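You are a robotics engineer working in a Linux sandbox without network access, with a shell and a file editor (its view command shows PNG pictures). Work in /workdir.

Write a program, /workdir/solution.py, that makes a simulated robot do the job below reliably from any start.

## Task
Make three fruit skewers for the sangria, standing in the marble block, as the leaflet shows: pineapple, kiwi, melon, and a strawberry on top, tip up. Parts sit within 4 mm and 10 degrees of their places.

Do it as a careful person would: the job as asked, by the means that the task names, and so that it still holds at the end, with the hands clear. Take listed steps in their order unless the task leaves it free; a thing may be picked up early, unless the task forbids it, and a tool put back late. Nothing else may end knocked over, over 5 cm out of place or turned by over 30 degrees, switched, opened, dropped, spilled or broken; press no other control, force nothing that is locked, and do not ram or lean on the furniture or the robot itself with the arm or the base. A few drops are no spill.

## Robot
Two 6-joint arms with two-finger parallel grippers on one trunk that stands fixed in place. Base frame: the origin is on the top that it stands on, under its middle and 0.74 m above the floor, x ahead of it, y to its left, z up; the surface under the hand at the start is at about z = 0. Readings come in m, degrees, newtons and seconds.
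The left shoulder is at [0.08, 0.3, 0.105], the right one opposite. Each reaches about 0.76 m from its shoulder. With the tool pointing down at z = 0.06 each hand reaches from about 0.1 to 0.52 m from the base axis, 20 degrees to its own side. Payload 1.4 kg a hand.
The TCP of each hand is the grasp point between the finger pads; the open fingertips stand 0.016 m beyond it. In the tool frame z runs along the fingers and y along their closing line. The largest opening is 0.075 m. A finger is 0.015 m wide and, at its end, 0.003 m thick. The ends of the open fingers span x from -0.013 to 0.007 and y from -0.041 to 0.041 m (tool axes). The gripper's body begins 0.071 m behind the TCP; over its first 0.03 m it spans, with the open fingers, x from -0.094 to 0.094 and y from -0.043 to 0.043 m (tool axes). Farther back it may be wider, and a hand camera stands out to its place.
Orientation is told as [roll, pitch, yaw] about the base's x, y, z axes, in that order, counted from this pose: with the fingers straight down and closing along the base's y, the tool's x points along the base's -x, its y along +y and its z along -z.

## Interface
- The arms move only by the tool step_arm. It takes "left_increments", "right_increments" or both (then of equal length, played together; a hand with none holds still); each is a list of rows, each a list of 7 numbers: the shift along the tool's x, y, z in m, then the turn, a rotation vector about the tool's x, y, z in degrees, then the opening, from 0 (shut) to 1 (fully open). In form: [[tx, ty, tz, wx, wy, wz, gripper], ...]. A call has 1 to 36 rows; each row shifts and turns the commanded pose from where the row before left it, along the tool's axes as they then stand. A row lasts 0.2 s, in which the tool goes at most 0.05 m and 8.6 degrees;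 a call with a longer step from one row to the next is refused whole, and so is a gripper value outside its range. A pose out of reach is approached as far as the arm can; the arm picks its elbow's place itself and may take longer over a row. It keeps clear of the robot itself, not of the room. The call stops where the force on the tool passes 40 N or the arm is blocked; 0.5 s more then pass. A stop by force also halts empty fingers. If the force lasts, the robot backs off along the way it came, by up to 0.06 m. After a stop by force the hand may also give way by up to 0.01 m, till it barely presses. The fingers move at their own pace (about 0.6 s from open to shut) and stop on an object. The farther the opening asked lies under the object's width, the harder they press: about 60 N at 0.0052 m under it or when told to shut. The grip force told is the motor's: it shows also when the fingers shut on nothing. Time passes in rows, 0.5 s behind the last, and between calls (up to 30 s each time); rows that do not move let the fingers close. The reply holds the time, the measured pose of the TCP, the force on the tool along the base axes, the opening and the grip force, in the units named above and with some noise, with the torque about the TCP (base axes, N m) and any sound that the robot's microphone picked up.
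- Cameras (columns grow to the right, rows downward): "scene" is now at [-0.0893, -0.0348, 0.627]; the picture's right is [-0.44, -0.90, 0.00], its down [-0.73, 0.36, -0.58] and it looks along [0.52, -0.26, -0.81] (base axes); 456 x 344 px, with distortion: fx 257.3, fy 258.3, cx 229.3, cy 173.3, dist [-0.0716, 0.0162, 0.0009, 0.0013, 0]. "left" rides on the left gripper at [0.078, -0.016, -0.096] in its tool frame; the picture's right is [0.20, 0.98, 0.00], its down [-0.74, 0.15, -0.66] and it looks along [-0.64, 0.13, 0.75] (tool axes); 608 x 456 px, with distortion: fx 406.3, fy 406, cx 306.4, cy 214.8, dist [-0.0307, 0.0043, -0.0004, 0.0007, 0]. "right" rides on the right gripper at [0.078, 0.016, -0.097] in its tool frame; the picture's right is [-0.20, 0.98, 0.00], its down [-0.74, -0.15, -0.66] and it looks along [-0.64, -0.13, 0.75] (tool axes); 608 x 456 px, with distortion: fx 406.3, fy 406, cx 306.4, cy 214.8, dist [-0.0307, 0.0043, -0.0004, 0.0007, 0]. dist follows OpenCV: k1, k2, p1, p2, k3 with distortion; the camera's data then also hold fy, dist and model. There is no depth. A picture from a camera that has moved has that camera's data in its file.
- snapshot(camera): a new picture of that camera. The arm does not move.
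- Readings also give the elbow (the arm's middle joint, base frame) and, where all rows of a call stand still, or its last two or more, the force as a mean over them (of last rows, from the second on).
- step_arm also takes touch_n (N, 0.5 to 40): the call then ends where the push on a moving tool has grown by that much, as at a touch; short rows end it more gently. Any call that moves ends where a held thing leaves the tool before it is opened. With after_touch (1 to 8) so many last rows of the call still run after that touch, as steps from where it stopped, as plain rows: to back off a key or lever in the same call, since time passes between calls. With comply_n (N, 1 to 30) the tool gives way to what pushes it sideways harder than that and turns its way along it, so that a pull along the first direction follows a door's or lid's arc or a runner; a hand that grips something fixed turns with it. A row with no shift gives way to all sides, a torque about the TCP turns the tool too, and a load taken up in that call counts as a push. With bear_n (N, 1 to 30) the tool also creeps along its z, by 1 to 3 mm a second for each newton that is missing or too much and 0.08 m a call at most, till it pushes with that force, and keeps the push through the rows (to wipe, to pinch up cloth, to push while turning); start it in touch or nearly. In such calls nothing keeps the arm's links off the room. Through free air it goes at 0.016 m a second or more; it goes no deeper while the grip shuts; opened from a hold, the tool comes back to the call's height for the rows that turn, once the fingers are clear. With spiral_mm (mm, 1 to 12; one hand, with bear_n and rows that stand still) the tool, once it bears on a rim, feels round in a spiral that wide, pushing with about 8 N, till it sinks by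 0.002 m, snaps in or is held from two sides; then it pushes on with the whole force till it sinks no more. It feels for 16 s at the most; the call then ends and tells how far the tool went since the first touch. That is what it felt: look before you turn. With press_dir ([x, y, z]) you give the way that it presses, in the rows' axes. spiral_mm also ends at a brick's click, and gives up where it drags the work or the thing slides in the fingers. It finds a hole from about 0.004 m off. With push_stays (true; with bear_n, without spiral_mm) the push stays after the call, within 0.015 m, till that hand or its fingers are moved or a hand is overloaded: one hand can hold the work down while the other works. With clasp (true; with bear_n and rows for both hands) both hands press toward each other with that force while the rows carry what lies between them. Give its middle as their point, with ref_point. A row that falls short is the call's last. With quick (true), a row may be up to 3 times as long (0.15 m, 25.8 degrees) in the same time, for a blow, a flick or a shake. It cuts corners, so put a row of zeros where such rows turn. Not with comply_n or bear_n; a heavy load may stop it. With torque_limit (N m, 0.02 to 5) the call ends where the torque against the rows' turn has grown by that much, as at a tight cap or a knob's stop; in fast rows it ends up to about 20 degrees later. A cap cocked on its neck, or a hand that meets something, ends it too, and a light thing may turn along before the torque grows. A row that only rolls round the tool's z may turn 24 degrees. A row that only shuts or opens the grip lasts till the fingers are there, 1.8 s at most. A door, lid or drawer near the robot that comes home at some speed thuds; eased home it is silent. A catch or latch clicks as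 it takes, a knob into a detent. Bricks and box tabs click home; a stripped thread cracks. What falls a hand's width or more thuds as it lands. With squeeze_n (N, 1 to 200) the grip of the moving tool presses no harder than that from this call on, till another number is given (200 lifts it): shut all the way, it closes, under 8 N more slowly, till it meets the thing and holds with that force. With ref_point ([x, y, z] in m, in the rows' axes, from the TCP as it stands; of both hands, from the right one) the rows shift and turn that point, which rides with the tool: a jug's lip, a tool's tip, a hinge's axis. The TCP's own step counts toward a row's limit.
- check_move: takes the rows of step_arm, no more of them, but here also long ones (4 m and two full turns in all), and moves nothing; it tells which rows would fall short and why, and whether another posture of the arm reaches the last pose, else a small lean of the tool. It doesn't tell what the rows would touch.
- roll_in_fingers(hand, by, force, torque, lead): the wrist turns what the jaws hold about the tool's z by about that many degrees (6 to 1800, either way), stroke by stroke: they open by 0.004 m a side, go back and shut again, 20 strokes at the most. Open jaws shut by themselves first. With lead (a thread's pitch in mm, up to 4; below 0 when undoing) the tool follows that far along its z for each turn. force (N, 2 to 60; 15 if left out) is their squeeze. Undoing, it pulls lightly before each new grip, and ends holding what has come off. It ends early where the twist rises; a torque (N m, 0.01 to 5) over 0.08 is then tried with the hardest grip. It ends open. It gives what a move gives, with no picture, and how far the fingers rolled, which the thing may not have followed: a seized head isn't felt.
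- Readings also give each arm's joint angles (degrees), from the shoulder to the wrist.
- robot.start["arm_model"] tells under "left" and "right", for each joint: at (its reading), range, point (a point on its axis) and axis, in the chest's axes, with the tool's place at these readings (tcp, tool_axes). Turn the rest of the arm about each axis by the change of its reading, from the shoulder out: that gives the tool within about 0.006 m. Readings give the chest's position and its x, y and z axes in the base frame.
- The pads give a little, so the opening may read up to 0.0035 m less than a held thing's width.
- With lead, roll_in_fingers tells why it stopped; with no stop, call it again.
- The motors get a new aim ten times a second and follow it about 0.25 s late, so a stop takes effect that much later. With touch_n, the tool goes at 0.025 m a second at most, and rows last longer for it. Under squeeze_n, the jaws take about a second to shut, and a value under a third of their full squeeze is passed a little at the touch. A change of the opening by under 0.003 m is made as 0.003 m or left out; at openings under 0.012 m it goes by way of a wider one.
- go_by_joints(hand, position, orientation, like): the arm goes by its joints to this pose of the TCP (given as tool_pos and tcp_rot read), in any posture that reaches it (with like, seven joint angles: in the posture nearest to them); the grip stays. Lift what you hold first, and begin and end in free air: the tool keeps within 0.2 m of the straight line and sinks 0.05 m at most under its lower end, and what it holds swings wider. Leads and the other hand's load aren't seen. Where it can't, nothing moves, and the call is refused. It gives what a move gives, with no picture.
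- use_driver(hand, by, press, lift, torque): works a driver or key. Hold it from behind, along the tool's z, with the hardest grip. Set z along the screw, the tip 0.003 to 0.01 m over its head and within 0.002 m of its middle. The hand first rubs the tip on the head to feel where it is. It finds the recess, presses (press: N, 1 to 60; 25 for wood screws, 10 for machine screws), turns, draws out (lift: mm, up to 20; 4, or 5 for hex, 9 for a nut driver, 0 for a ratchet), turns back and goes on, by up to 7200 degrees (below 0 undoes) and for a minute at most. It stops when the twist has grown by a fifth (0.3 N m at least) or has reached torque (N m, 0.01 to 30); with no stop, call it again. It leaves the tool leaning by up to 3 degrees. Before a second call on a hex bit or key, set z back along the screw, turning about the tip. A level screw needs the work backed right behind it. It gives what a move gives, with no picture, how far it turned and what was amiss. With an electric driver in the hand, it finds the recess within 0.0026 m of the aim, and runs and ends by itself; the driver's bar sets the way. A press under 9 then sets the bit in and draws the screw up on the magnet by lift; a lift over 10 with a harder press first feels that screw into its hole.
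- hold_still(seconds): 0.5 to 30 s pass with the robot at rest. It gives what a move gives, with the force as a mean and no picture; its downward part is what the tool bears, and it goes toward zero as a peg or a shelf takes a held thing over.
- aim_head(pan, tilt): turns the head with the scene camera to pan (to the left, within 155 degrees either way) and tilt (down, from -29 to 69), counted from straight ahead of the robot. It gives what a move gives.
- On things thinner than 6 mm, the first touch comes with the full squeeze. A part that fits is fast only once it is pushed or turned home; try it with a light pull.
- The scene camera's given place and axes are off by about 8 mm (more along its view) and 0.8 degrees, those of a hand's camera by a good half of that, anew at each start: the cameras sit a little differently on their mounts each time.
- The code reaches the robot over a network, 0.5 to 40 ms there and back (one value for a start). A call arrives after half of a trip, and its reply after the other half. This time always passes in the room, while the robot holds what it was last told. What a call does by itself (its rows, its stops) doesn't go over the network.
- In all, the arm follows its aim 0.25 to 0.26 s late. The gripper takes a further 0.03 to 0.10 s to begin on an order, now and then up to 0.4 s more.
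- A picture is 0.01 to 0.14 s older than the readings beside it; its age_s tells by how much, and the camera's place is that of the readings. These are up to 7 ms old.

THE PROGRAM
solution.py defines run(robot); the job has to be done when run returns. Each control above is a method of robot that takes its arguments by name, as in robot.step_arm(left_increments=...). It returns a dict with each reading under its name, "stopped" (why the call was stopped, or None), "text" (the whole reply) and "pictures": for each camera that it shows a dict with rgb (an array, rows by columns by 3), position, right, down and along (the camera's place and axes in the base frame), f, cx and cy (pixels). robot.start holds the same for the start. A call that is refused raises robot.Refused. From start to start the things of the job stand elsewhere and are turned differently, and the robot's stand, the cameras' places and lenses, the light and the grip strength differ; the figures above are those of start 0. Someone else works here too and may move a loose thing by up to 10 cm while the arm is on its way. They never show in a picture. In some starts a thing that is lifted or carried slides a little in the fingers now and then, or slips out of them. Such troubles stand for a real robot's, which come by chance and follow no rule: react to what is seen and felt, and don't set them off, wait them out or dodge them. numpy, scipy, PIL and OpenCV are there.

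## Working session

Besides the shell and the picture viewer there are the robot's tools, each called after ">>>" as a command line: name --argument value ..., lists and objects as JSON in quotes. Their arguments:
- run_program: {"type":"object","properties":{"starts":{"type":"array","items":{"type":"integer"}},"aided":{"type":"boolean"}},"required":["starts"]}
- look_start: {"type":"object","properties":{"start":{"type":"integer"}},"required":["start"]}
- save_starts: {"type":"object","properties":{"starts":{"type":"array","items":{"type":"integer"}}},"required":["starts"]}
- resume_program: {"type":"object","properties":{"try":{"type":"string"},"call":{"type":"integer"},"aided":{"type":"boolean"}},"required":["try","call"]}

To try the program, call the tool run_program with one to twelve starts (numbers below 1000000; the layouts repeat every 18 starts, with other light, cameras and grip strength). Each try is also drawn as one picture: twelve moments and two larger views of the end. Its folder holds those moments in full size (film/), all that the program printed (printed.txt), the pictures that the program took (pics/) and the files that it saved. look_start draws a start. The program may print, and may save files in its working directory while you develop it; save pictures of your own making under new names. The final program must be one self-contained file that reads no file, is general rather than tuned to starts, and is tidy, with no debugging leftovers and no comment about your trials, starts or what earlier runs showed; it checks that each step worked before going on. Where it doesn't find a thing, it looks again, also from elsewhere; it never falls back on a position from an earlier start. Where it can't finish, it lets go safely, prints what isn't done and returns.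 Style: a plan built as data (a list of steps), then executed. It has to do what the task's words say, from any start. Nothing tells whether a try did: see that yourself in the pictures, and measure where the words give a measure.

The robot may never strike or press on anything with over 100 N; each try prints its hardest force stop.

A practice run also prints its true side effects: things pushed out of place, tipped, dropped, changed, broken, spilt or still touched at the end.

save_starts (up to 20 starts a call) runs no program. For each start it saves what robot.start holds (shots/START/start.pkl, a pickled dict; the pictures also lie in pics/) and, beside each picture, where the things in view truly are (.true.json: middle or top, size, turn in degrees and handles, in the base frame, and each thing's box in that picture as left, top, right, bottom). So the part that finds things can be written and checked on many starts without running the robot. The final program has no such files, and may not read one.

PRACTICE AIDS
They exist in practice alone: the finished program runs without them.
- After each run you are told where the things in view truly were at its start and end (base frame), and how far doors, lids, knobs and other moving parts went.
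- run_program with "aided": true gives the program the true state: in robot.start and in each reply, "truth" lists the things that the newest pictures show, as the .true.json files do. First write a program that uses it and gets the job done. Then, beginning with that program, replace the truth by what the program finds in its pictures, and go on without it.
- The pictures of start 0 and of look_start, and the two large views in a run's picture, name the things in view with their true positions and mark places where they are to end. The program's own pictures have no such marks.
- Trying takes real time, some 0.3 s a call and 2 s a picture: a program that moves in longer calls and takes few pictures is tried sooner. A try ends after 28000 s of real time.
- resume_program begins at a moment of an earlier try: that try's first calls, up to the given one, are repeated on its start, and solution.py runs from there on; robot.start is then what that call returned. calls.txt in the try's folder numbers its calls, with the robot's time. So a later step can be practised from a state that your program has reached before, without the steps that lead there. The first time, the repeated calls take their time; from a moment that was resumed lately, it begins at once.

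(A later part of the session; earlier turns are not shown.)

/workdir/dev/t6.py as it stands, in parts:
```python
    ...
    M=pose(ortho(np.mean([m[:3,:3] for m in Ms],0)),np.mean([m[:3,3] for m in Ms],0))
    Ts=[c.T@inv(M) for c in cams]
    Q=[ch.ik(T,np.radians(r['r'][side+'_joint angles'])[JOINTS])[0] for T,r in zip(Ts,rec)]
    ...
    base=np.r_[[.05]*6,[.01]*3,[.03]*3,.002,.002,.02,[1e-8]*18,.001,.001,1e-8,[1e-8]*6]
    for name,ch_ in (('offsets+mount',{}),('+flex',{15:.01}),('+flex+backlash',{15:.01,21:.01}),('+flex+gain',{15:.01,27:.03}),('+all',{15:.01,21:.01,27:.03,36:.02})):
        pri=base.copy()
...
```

```bash
cd /workdir/dev && sed -i 's/^    Ts=\[c.T@inv(M) for c in cams\]/    pass/' t6.py && sed -i "s/(('offsets+mount',{}),('+flex',{15:.01}),('+flex+backlash',{15:.01,21:.01}),('+flex+gain',{15:.01,27:.03}),('+all',{15:.01,21:.01,27:.03,36:.02}))/(('+flex+backlash',{15:.01,21:.01}),('+all',{15:.01,21:.01,27:.01,36:.002}))/" t6.py && python3 t6.py 2>&1 | grep -v Warn
```

```text
== 3 right 18 ik-vs-read [-0.01  0.04 -0.05  0.03 -0.01 -0.02] [0.06 0.05 0.04 0.04 0.05 0.05] M spread [0.35 0.46 0.18]
+flex+backlash rms 0.85 off [-2.1  -0.01  1.63  3.25  1.11 -2.49] mount [-1.03  2.95  3.32] [ 0.26  0.24 -0.87]
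     flex [-0.    0.06 -0.09  0.64  1.23  1.07] bl [-0.09  0.05  0.01  0.03  0.01  0.02] gain [0. 0. 0. 0. 0. 0.] geo [ 0.19 -0.38] base [0. 0. 0.] [0. 0. 0.]
+all rms 0.59 off [-2.08  1.06 -0.85  2.14  0.94 -2.27] mount [-1.3   2.45  3.77] [ 0.33  0.25 -0.73]
     flex [-0.   -0.37  0.48  1.02  1.5  -0.3 ] bl [-0.08  0.02 -0.04 -0.02  0.    0.12] gain [-0.33  5.75  0.73  2.75  0.72 -0.2 ] geo [0.23 0.05] base [ 3.9   3.9  -1.26] [-0.33 -0.96  0.08]
== 3 left 18 ik-vs-read [-0.01 -0.02 -0.01  0.01  0.01 -0.  ] [0.03 0.05 0.05 0.04 0.04 0.03] M spread [0.75 0.94 0.24]
+flex+backlash rms 0.54 off [-1.78 -1.12  2.48  2.72  0.17 -0.61] mount [-2.99  3.63  0.88] [-0.3   0.11  0.62]
     flex [ 0.    0.07 -0.28  1.19  2.31 -0.31] bl [-0.12 -0.03 -0.03 -0.   -0.05 -0.15] gain [0. 0. 0. 0. 0. 0.] geo [0.38 0.14] base [0. 0. 0.] [0. 0. 0.]
+all rms 0.52 off [-1.71 -0.6   1.79  3.36  0.19 -0.6 ] mount [-3.08  3.97  0.85] [-0.28  0.12  0.63]
     flex [-0.   -0.05 -0.21  0.81  2.02 -0.24] bl [-0.12 -0.01 -0.01 -0.01 -0.05 -0.16] gain [ 0.25  1.21 -0.46 -1.11 -0.14 -0.01] geo [0.37 0.06] base [ 3.42 -4.01 -3.77] [ 0.23 -0.21 -0.07]
== 8 right 29 ik-vs-read [-0.03 -0.    0.    0.01  0.   -0.04] [0.05 0.04 0.04 0.04 0.04 0.05] M spread [0.31 0.26 0.16]
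+flex+backlash rms 0.49 off [ 1.27 -1.09  0.68  0.66  0.91 -3.48] mount [-3.02 -2.75  1.61] [-0.1   0.88 -0.65]
     flex [0.   0.18 0.1  0.65 0.17 0.43] bl [-0.14 -0.07 -0.01 -0.02 -0.06 -0.07] gain [0. 0. 0. 0. 0. 0.] geo [0.24 0.15] base [0. 0. 0.] [0. 0. 0.]
+all rms 0.45 off [ 0.97  0.49  0.14  0.11  0.86 -3.54] mount [-3.07 -3.49  2.82] [ 0.    0.88 -0.67]
     flex [ 0.   -0.2   0.28  0.92  2.3   0.24] bl [-0.14 -0.06 -0.01 -0.02 -0.05 -0.07] gain [-0.03  4.28 -0.2   0.45  1.35  0.06] geo [0.24 0.12] base [4.19 0.5  2.7 ] [ 0.07 -0.56  0.08]
== 13 right 28 ik-vs-read [-0.01  0.01 -0.   -0.01 -0.01 -0.02] [0.05 0.05 0.05 0.05 0.04 0.05] M spread [0.27 0.3  0.18]
+flex+backlash rms 0.61 off [ 0.75 -0.45  0.77 -0.51  1.4   0.87] mount [ 1.48  2.7  -8.03] [-0.64  0.06  0.33]
     flex [-0.    0.06 -0.03  0.6  -0.21  0.05] bl [-0.17 -0.01 -0.01 -0.03 -0.04 -0.02] gain [0. 0. 0. 0. 0. 0.] geo [0.26 0.18] base [0. 0. 0.] [0. 0. 0.]
+all rms 0.50 off [ 0.59  2.02 -0.44 -1.87  1.24  0.74] mount [ 1.15  3.51 -7.93] [-0.42  0.1   0.32]
     flex [ 0.   -0.67  0.47  0.99  3.41 -0.15] bl [-0.16 -0.02 -0.02 -0.03 -0.05 -0.05] gain [-0.11  9.38 -0.09  1.99  3.22  0.03] geo [0.26 0.12] base [0.86 0.4  3.61] [ 0.09 -0.82  0.02]
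```

```bash
cd /workdir; ls; ls dev runs shots | head -80; cat dev/kin.py dev/cam.py dev/base.py
```

```text
dev
pics
runs
shots
solution.py
start0
v
dev:
base.py
blockfits.pkl
cam.py
e1.py
e2.py
e3.py
kin.py
sheet.py
t1.py
t2.py
t3.py
t4.py
t5.py
t6.py
t7.py
t8.py

runs:
002_start1
003_start0
004_start0
005_start13
005_start3
005_start8

shots:
0
1
10
11
12
13
14
15
16
17
2
3
4
5
6
7
8
9
import numpy as np, cv2
from scipy.spatial.transform import Rotation as Rot
DOWN = np.diag([-1.0, 1.0, -1.0])
JOINTS = [0, 1, 3, 4, 5, 6]

def rotvec(v):
    return cv2.Rodrigues(np.asarray(v, float).reshape(3))[0]
def logrot(R):
    return Rot.from_matrix(R).as_rotvec()
def pose(R, p):
    T = np.eye(4); T[:3, :3] = R; T[:3, 3] = p
    return T
def inv(T):
    return pose(T[:3, :3].T, -T[:3, :3].T @ T[:3, 3])
def ortho(M):
    u, _, vt = np.linalg.svd(M)
    return u @ vt
def tool_pose(r, side):
    return pose(Rot.from_euler('xyz', r[side + '_tcp_rot'], degrees=True).as_matrix() @ DOWN, r[side + '_tool_pos'])
def aim(yaw, tilt):
    """tilt>0: fingers lean forward (away from camera side), camera below; tilt<0 camera above"""
    return rotvec([0, 0, np.radians(yaw)]) @ rotvec([0, -np.radians(tilt), 0]) @ DOWN

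class Chain:
    def __init__(self, start, side):
        m = start['arm_model'][side]
        C = np.array(start['chest axes']).T; o = np.array(start['chest position'])
        self.at = np.radians(m['at'])[JOINTS]
        self.lo, self.hi = np.radians(m['range'])[JOINTS].T
        self.axis = (np.array(m['axis'])[JOINTS]) @ C.T
        self.axis /= np.linalg.norm(self.axis, axis=1)[:, None]
        self.point = np.array(m['point'])[JOINTS] @ C.T + o
        self.home = pose(C @ ortho(np.array(m['tool_axes']).T), C @ m['tcp'] + o)
    def frames(self, q):
        T = np.eye(4); A = np.zeros((6, 3)); P = np.zeros((6, 3)); L = []
        for i in range(6):
            A[i] = T[:3, :3] @ self.axis[i]; P[i] = T[:3, :3] @ self.point[i] + T[:3, 3]
            R = rotvec(self.axis[i] * (q[i] - self.at[i]))
            T = T @ pose(R, self.point[i] - R @ self.point[i]); L.append(T)
        return T @ self.home, A, P, L
    def fk(self, q):
        return self.frames(q)[0]
    def jac(self, q):
        T, A, P, _ = self.frames(q)
        return T, np.vstack([np.cross(A, T[:3, 3] - P).T, A.T])
    def ik(self, G, q=None, n=40):
        if q is None:
            d = G[:3, 3] - self.point[0] - 0.15 * G[:3, 2]
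            q = np.radians([0, 20, 85, 50, 90, 0]); q[0] = np.arctan2(d[1], d[0]) * self.axis[0, 2]
        q = q.copy(); w = np.array([1, 1, 1, .2, .2, .2])
        for _ in range(n):
            T, J = self.jac(q)
            e = np.r_[G[:3, 3] - T[:3, 3], cv2.Rodrigues(G[:3, :3] @ T[:3, :3].T)[0].ravel()] * w
            if np.abs(e).max() < 2e-5: break
            J = J * w[:, None]
            dq = np.linalg.solve(J.T @ J + 1e-5 * np.eye(6), J.T @ e)
            q = np.clip(q + dq * min(1, 0.5 / np.abs(dq).max()), self.lo, self.hi)
        return q, np.linalg.norm(e)
    def margin(self, q):
        return np.degrees(np.minimum(q - self.lo, self.hi - q).min())
class Cam:
    def __init__(self, pic, T=None):
        self.pic = pic; self.rgb = pic['rgb']
        self.K = np.array([[pic['f'], 0, pic['cx']], [0, pic.get('fy', pic['f']), pic['cy']], [0, 0, 1.0]])
        self.dist = np.array(pic.get('dist', np.zeros(5)), float)
        self.read = pose(ortho(np.array([pic['right'], pic['down'], pic['along']]).T), pic['position'])
        self.T = self.read.copy() if T is None else T
    def project(self, P, T=None):
        T = self.T if T is None else T
        c = (np.asarray(P, float) - T[:3, 3]) @ T[:3, :3]
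        z = np.maximum(c[..., 2], 1e-3); x = c[..., 0] / z; y = c[..., 1] / z
        k1, k2, p1, p2, k3 = self.dist; r2 = np.minimum(x * x + y * y, 3.0); s = 1 + r2 * (k1 + r2 * (k2 + r2 * k3))
        u = x * s + 2 * p1 * x * y + p2 * (r2 + 2 * x * x); v = y * s + p1 * (r2 + 2 * y * y) + 2 * p2 * x * y
        return np.stack([u * self.K[0, 0] + self.K[0, 2], v * self.K[1, 1] + self.K[1, 2]], -1)
    def rays(self, uv):
        uv = np.asarray(uv, float)
        n = cv2.undistortPoints(uv.reshape(-1, 1, 2), self.K, self.dist).reshape(uv.shape)
        return np.concatenate([n, np.ones(uv.shape[:-1] + (1,))], -1) @ self.T[:3, :3].T
    def on_plane(self, uv, z):
        d = self.rays(uv)
        return self.T[:3, 3] + d * ((z - self.T[2, 3]) / d[..., 2])[..., None]
import pickle
LOG = []
class Rec:
    def __init__(self, robot):
        self.r = robot; self.start = robot.start; self.Refused = robot.Refused
        LOG.append(('start', {}, robot.start))
    def __getattr__(self, n):
        f = getattr(self.r, n)
        def g(**k):
            o = f(**k); LOG.append((n, k, o)); return o
        return g
def dump():
    pickle.dump(LOG, open('log.pkl', 'wb'))
def rows_between(A, B, grip, step=0.03, turn=7.0):
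    dp = B[:3, 3] - A[:3, 3]; dr = logrot(A[:3, :3].T @ B[:3, :3])
    n = max(1, int(np.ceil(max(np.linalg.norm(dp) / step, np.degrees(np.linalg.norm(dr)) / turn))))
    out = []
    for i in range(n):
        R = A[:3, :3] @ rotvec(dr * i / n)
        out.append([*map(float, R.T @ dp / n), *map(float, np.degrees(dr) / n), grip])
    return out
def fmt(T):
    return '%s %s' % (np.round(T[:3, 3] * 1000, 1), np.round(Rot.from_matrix(T[:3, :3] @ DOWN).as_euler('xyz', degrees=True), 1))
class Arm:
    def __init__(self, robot, side):
        self.robot = robot; self.side = side; self.r = robot.start
        self.cmd = tool_pose(self.r, side); self.grip = 1.0
    @property
    def T(self): return tool_pose(self.r, self.side)
    def go(self, G, grip=None, step=0.03, turn=7.0, **k):
        if grip is not None: self.grip = grip
        rows = rows_between(self.cmd, G, self.grip, step, turn)
        for i in range(0, len(rows), 36):
            self.r = self.robot.step_arm(**{self.side + '_increments': rows[i:i + 36]}, **k)
        self.cmd = G.copy()
        r = self.r; s = self.side
        print('t=%.1f' % r['clock'], s, 'cmd', fmt(G), 'err', np.round((self.T[:3, 3] - G[:3, 3]) * 1000, 1), np.round(np.degrees(logrot(self.T[:3,:3] @ G[:3,:3].T)),1), 'F', r[s + '_ft_force'], 'open', r[s + '_opening'], r[s + '_grasp_force'], 'q', r[s+'_joint angles'], r['stopped'])
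        return r
```

```bash
cd /workdir; cat dev/e3.py; cat dev/t5.py; cat dev/t6.py; cat dev/sheet.py
```

```text
def hand_points(w):
    P = []
    for z, x0, t in ((0.014, -0.007, 0.003), (0.0, -0.018, 0.007), (-0.02, -0.034, 0.013), (-0.04, -0.054, 0.02), (-0.06, -0.094, 0.028), (-0.08, -0.094, 0.028)):
        for x in np.linspace(x0, 0.007, int((0.007 - x0) / 0.015) + 2):
            for y in (w / 2, w / 2 + t, -w / 2, -w / 2 - t): P.append([x, y, z])
    for x in np.linspace(-0.094, 0.007, 7):
        for y in (-0.02, 0, 0.02): P.append([x, y, -0.071])
    for d in np.r_[np.eye(3), -np.eye(3)]: P.append(np.array([0.085, 0, -0.105]) + d * [0.025, 0.04, 0.025])
    return np.array(P)
def run(robot):
    robot = Rec(robot)
    rng = np.random.default_rng(5)
    try:
        truth = robot.start['truth']
        blk = [t for t in truth if 'block' in t['name']][0]
        sk = np.array([t['centre'][:2] for t in truth if t['name'] == 'skewer'])
        c = np.array(blk['centre']); Rb = rotvec([0, 0, np.radians(blk['yaw'])])
        marks = c + np.array([[-.09, 0, .016], [0, 0, .016], [.09, 0, .016]]) @ Rb.T
        HP = hand_points(0.075)
        for side in ('right', 'left'):
            if side == 'left' and c[1] < -0.1: continue
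            a = Arm(robot, side); ch = Chain(robot.start, side)
            cam = Cam(robot.start['pictures'][side]); M = inv(a.T) @ cam.T
            def free(q):
                T, A, P, L = ch.frames(q); X = HP @ T[:3, :3].T + T[:3, 3]
                d = np.linalg.norm(X[:, None, :2] - sk, axis=2).min(1)
                if X[:, 2].min() < 0.06 or ((d < 0.035) & (X[:, 2] < 0.19)).any() or X[:, 0].max() > 0.50: return False
                if np.linalg.norm(X - P[1], axis=1).min() < 0.09 or np.linalg.norm(X[:, :2], axis=1).min() < 0.07: return False
                return True
            G = a.cmd.copy(); G[2, 3] = 0.165; G[0, 3] -= 0.01; a.go(G)
            G = G.copy(); G[:3, :3] = G[:3, :3] @ rotvec([0, np.radians(-25), 0]).T.T; G = pose(aim(np.degrees(np.arctan2(G[1, 3] - ch.point[0, 1], G[0, 3] - 0.06)) * 0.5, 30), [G[0, 3] - 0.02, G[1, 3], 0.22]); a.go(G)
            q = ch.ik(a.cmd)[0]; n = 0
            for it in range(60000):
                R = rotvec([0, 0, rng.uniform(-np.pi, np.pi)]) @ rotvec([np.radians(rng.uniform(-20, 20)), 0, 0]) @ aim(0, rng.uniform(-35, 25))
                C = pose(R, [0, 0, 0]) @ M
                d = C[:3, :3] @ [rng.uniform(-.2, .2), rng.uniform(-.35, 0), 1] * rng.uniform(0.2, 0.38)
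                G = pose(R, marks[1] - d - C[:3, 3])
                uv = cam.project(marks, G @ M)
                if not ((uv[:, 0] > 30) & (uv[:, 0] < 578) & (uv[:, 1] > 25) & (uv[:, 1] < 160 + 140 * (abs(uv[:, 0] - 305) < 90))).all(): continue
                q1, e = ch.ik(G, n=20)
                if e > 1e-4 or ch.margin(q1) < 4: continue
                k = int(max(np.abs(q1 - q).max() / 0.07, 3))
                path = [q + (q1 - q) * (i + 1) / k for i in range(k)]
                if not all(free(x) for x in path): continue
                rows = []
                for x in path:
                    T = ch.fk(x); rows += rows_between(a.cmd, T, 1.0, 0.045, 8); a.cmd = T
                rows += [[0, 0, 0, 0, 0, 0, 1.0]]
                for i in range(0, len(rows), 36): a.r = robot.step_arm(**{side + '_increments': rows[i:i + 36]})
                q = q1; robot.snapshot(camera=side); n += 1
                print(side, fmt(a.T), np.round((a.T[:3, 3] - a.cmd[:3, 3]) * 1000, 1), a.r['stopped'], a.r[side + '_joint angles'])
                if a.r['stopped']: a.cmd = a.T; q = ch.ik(a.T, q)[0]
                if n >= 30: break
            a.go(pose(aim(0, 30), [a.cmd[0, 3], a.cmd[1, 3], 0.22]))
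            s = 1 if side == 'left' else -1
            a.go(pose(aim(0, 30), [0.32, 0.3 * s, 0.22])); a.go(pose(aim(60 * s, 30), [0.2, 0.55 * s, 0.22]))
            for g in (0.6, 0.3, 0.0): a.go(a.cmd, grip=g); a.go(a.cmd); robot.snapshot(camera=side)
        for pan in (-40, 0, 40):
            robot.aim_head(pan=pan, tilt=55); robot.snapshot(camera='scene')
    finally:
        dump()
exec(open('kin.py').read()); exec(open('cam.py').read())
import pickle,sys
from scipy.optimize import least_squares
from scipy import ndimage as ndi
def lab(rgb):
    return cv2.cvtColor(cv2.GaussianBlur(rgb.astype(np.float32)/255,(0,0),0.7),cv2.COLOR_RGB2Lab)
def sample(img,uv):
    s=uv.shape[:-1]; m=uv.reshape(-1,s[-1],2).astype(np.float32)
    out=np.stack([ndi.map_coordinates(img[...,c],[m[...,1],m[...,0]],order=1,mode='nearest') for c in range(img.shape[2])],-1)
    return out.reshape(s+(img.shape[2],))
def se3(x): return pose(rotvec(x[3:6]),x[:3])
def tr(T,P): return np.asarray(P)@T[:3,:3].T+T[:3,3]
def model(hx=.11,hy=.038,hs=.075,hr=.007):
    P=[];N=[];K=[]
    for sg in(1,-1):
        for x in np.linspace(-.1,.1,41): P.append([x,sg*hy,.032]);N.append([0,sg,0]);K.append(0)
        for y in np.linspace(-.03,.03,13): P.append([sg*hx,y,.032]);N.append([sg,0,0]);K.append(0)
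    for x in(-hs,0,hs):
        for a in np.arange(24)*np.pi/12: n=np.array([np.cos(a),np.sin(a),0]);P.append([x,0,.032]+hr*n);N.append(n);K.append(1)
    return np.array(P),np.array(N,float),np.array(K)
P,N,KIND=model()
def coarse(cam,B):
    res=.002; g=(np.arange(200)-99.5)*res
    X,Y=np.meshgrid(g,g); W=tr(B,np.stack([X,Y,0*X+.032],-1)); uv=cam.project(W).astype(np.float32)
    f=cam.rgb.astype(np.float32)+3
    im=cv2.remap(f,uv[...,0],uv[...,1],cv2.INTER_LINEAR,borderValue=0)+1e-3
    v=im.mean(2); ok=v>1
    ch=np.log(im[...,0]/im[...,2]); m=np.clip((0.55-np.abs(ch-.1))/.25,-1,1)*np.clip((v-60)/30,0,1)*ok
    lv=np.log(v+5); hole=np.clip(cv2.GaussianBlur(lv,(0,0),5)-cv2.GaussianBlur(lv,(0,0),1.7),0,.5)*cv2.erode(ok.astype(np.uint8),np.ones((5,5)))
    best=(-1e9,)
    for sc in(.92,1,1.08):
      for a in np.radians(np.arange(-10,11,2)):
        t=(np.arange(140)-69.5)*res/sc; x,y=np.meshgrid(t,t); x,y=x*np.cos(a)+y*np.sin(a),-x*np.sin(a)+y*np.cos(a)
        box=(abs(x)<.11)&(abs(y)<.038); ring=(abs(x)<.13)&(abs(y)<.058)&~box
        h=sum(np.exp(-((x-k)**2+y*y)/2/.003**2) for k in(-.075,0,.075))
        s=cv2.matchTemplate(m.astype(np.float32),(box/box.sum()-.5*ring/ring.sum()).astype(np.float32),cv2.TM_CCORR)+2*cv2.matchTemplate(hole.astype(np.float32),(h/h.sum()).astype(np.float32),cv2.TM_CCORR)
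        i,j=np.unravel_index(s.argmax(),s.shape)
        if s[i,j]>best[0]: best=(s[i,j],(j-30)*res,(i-30)*res,a,sc)
    _,x,y,a,sc=best
    Pw=tr(B,tr(pose(rotvec([0,0,a]),[x,y,0]),P*[sc,sc,1]))
    uv=cam.project(Pw); C=inv(B)@cam.T
    r=least_squares(lambda x:np.r_[(cam.project(P,C@se3(x))-uv).ravel(),x*[100,100,100,10,10,10]],np.zeros(6))
    return C@se3(r.x)
def fit(cam,C,mask):
    img=lab(cam.rgb)
    for R in(9,6,4,3,3):
        uv=cam.project(P,C); t=cam.project(P+1e-4*np.cross([0,0,1],N),C)-uv; n=np.stack([t[:,1],-t[:,0]],1); n/=np.linalg.norm(n,axis=1)[:,None]
        n*=np.sign(((cam.project(P+1e-4*N,C)-uv)*n).sum(1))[:,None]
        s=np.arange(-R-1,R+1.01,.5); pr=sample(img,uv[:,None]+s[None,:,None]*n[:,None])
        d=pr[:,2:]-pr[:,:-2]; g=np.linalg.norm(d,axis=2); g=np.where(KIND[:,None]==1,d[...,0],g)
        k=g[:,1:-1].argmax(1)+1; i=np.arange(len(k)); a,b,c=g[i,k-1],g[i,k],g[i,k+1]
        off=s[k+1]+.5*np.clip(.5*(a-c)/np.minimum(a-2*b+c,-1e-6),-.5,.5)
        ok=(b>2.5)&(b>=a)&(b>=c)&(uv[:,0]>8)&(uv[:,0]<600)&(uv[:,1]>8)&(uv[:,1]<448)
        ok&=~mask[np.clip(uv[:,1].astype(int),0,455),np.clip(uv[:,0].astype(int),0,607)]
        m=uv+off[:,None]*n
        r=least_squares(lambda x:((cam.project(P,C@se3(x))-m)*n).sum(1)[ok],np.zeros(6),loss='cauchy',f_scale=R/8,x_scale=[1,1,1,5,5,5])
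        C=C@se3(r.x)
    e=((cam.project(P,C)-m)*n).sum(1); ok&=abs(e)<1
    return C,ok,m,n,e
if __name__=='__main__':
  out={}
  for s,side in((3,'right'),(3,'left'),(8,'right'),(13,'right')):
    L=pickle.load(open(f'../runs/005_start{s}/log.pkl','rb'))
    b=[t for t in L[-1][2]['truth']+L[-3][2]['truth'] if 'block' in t['name']][0]; B=pose(rotvec([0,0,np.radians(b['yaw'])]),b['centre'][:2]+[0])
    idx=[i for i,(n,k,o) in enumerate(L) if n=='snapshot' and side in o['pictures']][:30]
    st=np.array([L[i][2]['pictures'][side]['rgb'] for i in idx]).astype(float)
    mask=ndi.binary_dilation(ndi.binary_opening((np.median(st[...,0],0)<95)&(np.percentile(st[...,0]-st[...,2],80,axis=0)<30),iterations=2),iterations=4)
    rec=[];ims=[]
    for i in idx[1:]:
        cam=Cam(L[i][2]['pictures'][side]); C,ok,m,n,e=fit(cam,coarse(cam,B),mask)
        D=inv(cam.T)@B@C
        rec.append(dict(i=i,C=C,ok=ok,m=m,n=n,r=L[i-1][2],pic={k:v for k,v in cam.pic.items() if k!='rgb'}))
        if i in idx[1:7]: print(s,side,i,ok.sum(),ok[KIND==1].sum(),'%.2f'%e[ok].std(),'%.2f %.2f'%(e[ok&(KIND==0)].mean(),e[ok&(KIND==1)].mean()),np.round(D[:3,3]*1000,1),np.round(np.degrees(logrot(D[:3,:3])),2))
    st0={k:v for k,v in L[0][2].items() if k!='pictures'}
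    out[s,side]=(st0,B,rec)
  pickle.dump(out,open('blockfits.pkl','wb'))
exec(open('t5.py').read().split("if __name__")[0])
D=pickle.load(open('blockfits.pkl','rb'))
np.set_printoptions(linewidth=200,suppress=True,precision=2)
for (s,side),(st,B,rec) in D.items():
    ch=Chain(st,side); rec=[r for r in rec if r['ok'].sum()>110]
    cams=[Cam({**r['pic'],'rgb':None}) for r in rec]
    Ts=[tool_pose(r['r'],side) for r in rec]
    Ms=[inv(T)@c.T for T,c in zip(Ts,cams)]
    M=pose(ortho(np.mean([m[:3,:3] for m in Ms],0)),np.mean([m[:3,3] for m in Ms],0))
    pass
    Q=[ch.ik(T,np.radians(r['r'][side+'_joint angles'])[JOINTS])[0] for T,r in zip(Ts,rec)]
    dq=np.degrees(np.array([q-np.radians(r['r'][side+'_joint angles'])[JOINTS] for q,r in zip(Q,rec)]))
    print('==',s,side,len(rec),'ik-vs-read',dq.mean(0),dq.std(0),'M spread',np.std([m[:3,3] for m in Ms],0)*1000)
    def grav(q):
        T,A,Pj,L=ch.frames(q); pts=[(Pj[2]+Pj[1])/2,(Pj[3]+Pj[2])/2,Pj[4],Pj[5],tr(T,[-.04,0,-.09])]; ms=[1.3,1.0,.45,.35,.6]
        return np.array([sum(np.cross(p-Pj[j],[0,0,-9.81*m])@A[j] for k,(p,m) in enumerate(zip(pts,ms)) if k+1>=j) for j in range(6)])
    Gv=np.array([grav(q) for q in Q]); Sg=np.sign(np.array(Q)-np.array([Q[0]]+Q[:-1]))
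    def camT(x,k):
        return se3(x[36:42])@ch.fk(Q[k]+x[:6]+x[15:21]*Gv[k]+x[21:27]*Sg[k]+x[27:33]*(Q[k]-np.mean(Q,0)))@M@se3(x[6:12])
    def res(x,pri):
        Bx=B@se3([x[12],x[13],0,0,0,x[14]]); Pm=P+N*np.where(KIND==1,x[33],x[34])[:,None]; o=[]
        for k,(r,c) in enumerate(zip(rec,cams)):
            uv=c.project(tr(Bx,Pm),camT(x,k)); uv=(uv-c.K[:2,2])*(1+x[35])+c.K[:2,2]
            o.append((((uv-r['m'])*r['n']).sum(1))[r['ok']])
        return np.r_[np.concatenate(o),x/pri]
    base=np.r_[[.05]*6,[.01]*3,[.03]*3,.002,.002,.02,[1e-8]*18,.001,.001,1e-8,[1e-8]*6]
    for name,ch_ in (('+flex+backlash',{15:.01,21:.01}),('+all',{15:.01,21:.01,27:.01,36:.002})):
        pri=base.copy()
        for k,v in ch_.items(): pri[k:k+6]=v
        act=np.where(pri>1e-7)[0]
        def full(y): x=np.zeros(42); x[act]=y; return x
        r=least_squares(lambda y:res(full(y),pri),np.zeros(len(act)),x_scale=pri[act],max_nfev=6); x=full(r.x)
        print(name,'rms %.2f'%r.fun.std(),'off',np.degrees(x[:6]),'mount',x[6:9]*1000,np.degrees(x[9:12]))
        if name!='offsets+mount': print('     flex',np.degrees(x[15:21]),'bl',np.degrees(x[21:27]),'gain',x[27:33]*100,'geo',x[33:35]*1000,'base',x[36:39]*1000,np.degrees(x[39:]))
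import sys,cv2,numpy as np,glob
def sheet(files,out,cols=3,scale=1.0):
    ims=[]
    for f in files:
        im=cv2.imread(f)
        if 'scene' not in f and 'film' not in f: im=im[::-1,::-1].copy()
        im=cv2.resize(im,(int(608*scale),int(456*scale)),interpolation=cv2.INTER_AREA if scale<1 else cv2.INTER_CUBIC)
        cv2.putText(im,f.split('/')[-1][:-4],(4,14),0,0.5,(0,255,255),1); ims.append(im)
    while len(ims)%cols: ims.append(ims[0]*0)
    cv2.imwrite(out,np.vstack([np.hstack(ims[i:i+cols]) for i in range(0,len(ims),cols)]))
if __name__=='__main__':
    d=glob.glob('/workdir/runs/%s*'%sys.argv[1])[0]; cols=int(sys.argv[2]); sc=float(sys.argv[3])
    files=[]
    for a in sys.argv[4:]:
        if '-' in a:
            lo,hi=map(int,a.split('-'))
            files+=[f for f in sorted(glob.glob(d+'/pics/*.png'),key=lambda f:int(f.split('/')[-1].split('_')[0])) if lo<=int(f.split('/')[-1].split('_')[0])<=hi]
        else: files+=sorted(glob.glob(d+'/pics/%03d_*.png'%int(a)))
    sheet(files,'/workdir/v/a.png',cols,sc)
```

View /workdir/start0/pics/000_scene.png

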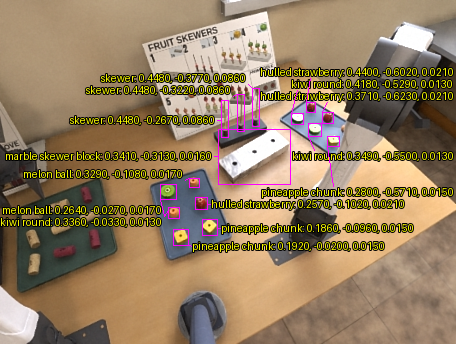

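```bash
cd /workdir; ls runs/003_start0/pics | grep png | tr '\n' ' '; ls runs/004_start0/pics | grep png | tr '\n' ' '; python3 dev/sheet.py 003 3 1 0-12
```

```text
000_left.png 000_right.png 000_scene.png 009_right.png 011_right.png 013_right.png 016_right.png 019_right.png 020_scene.png 022_right.png 024_right.png 026_right.png 052_right.png 054_right.png 057_scene.png 000_left.png 000_right.png 000_scene.png 006_left.png 008_left.png 011_left.png 013_left.png 
```

View /workdir/v/a.png

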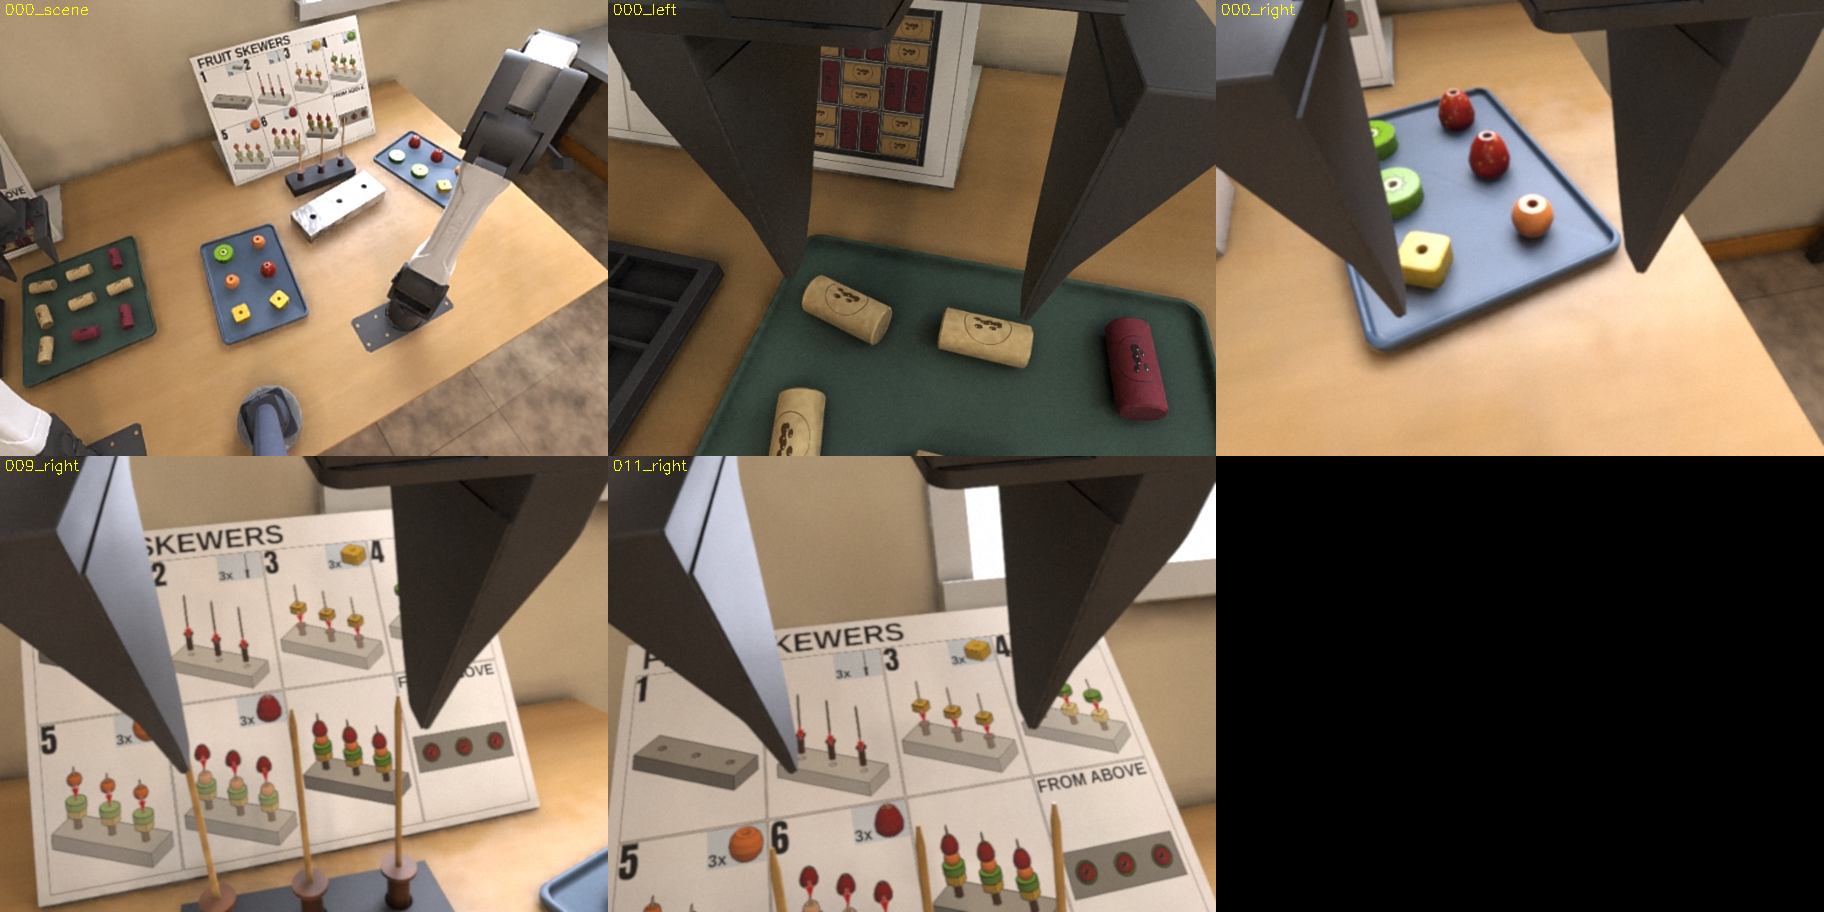

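```bash
cd /workdir; python3 dev/sheet.py 003 3 1 13-57
```

```text
(no output)
```

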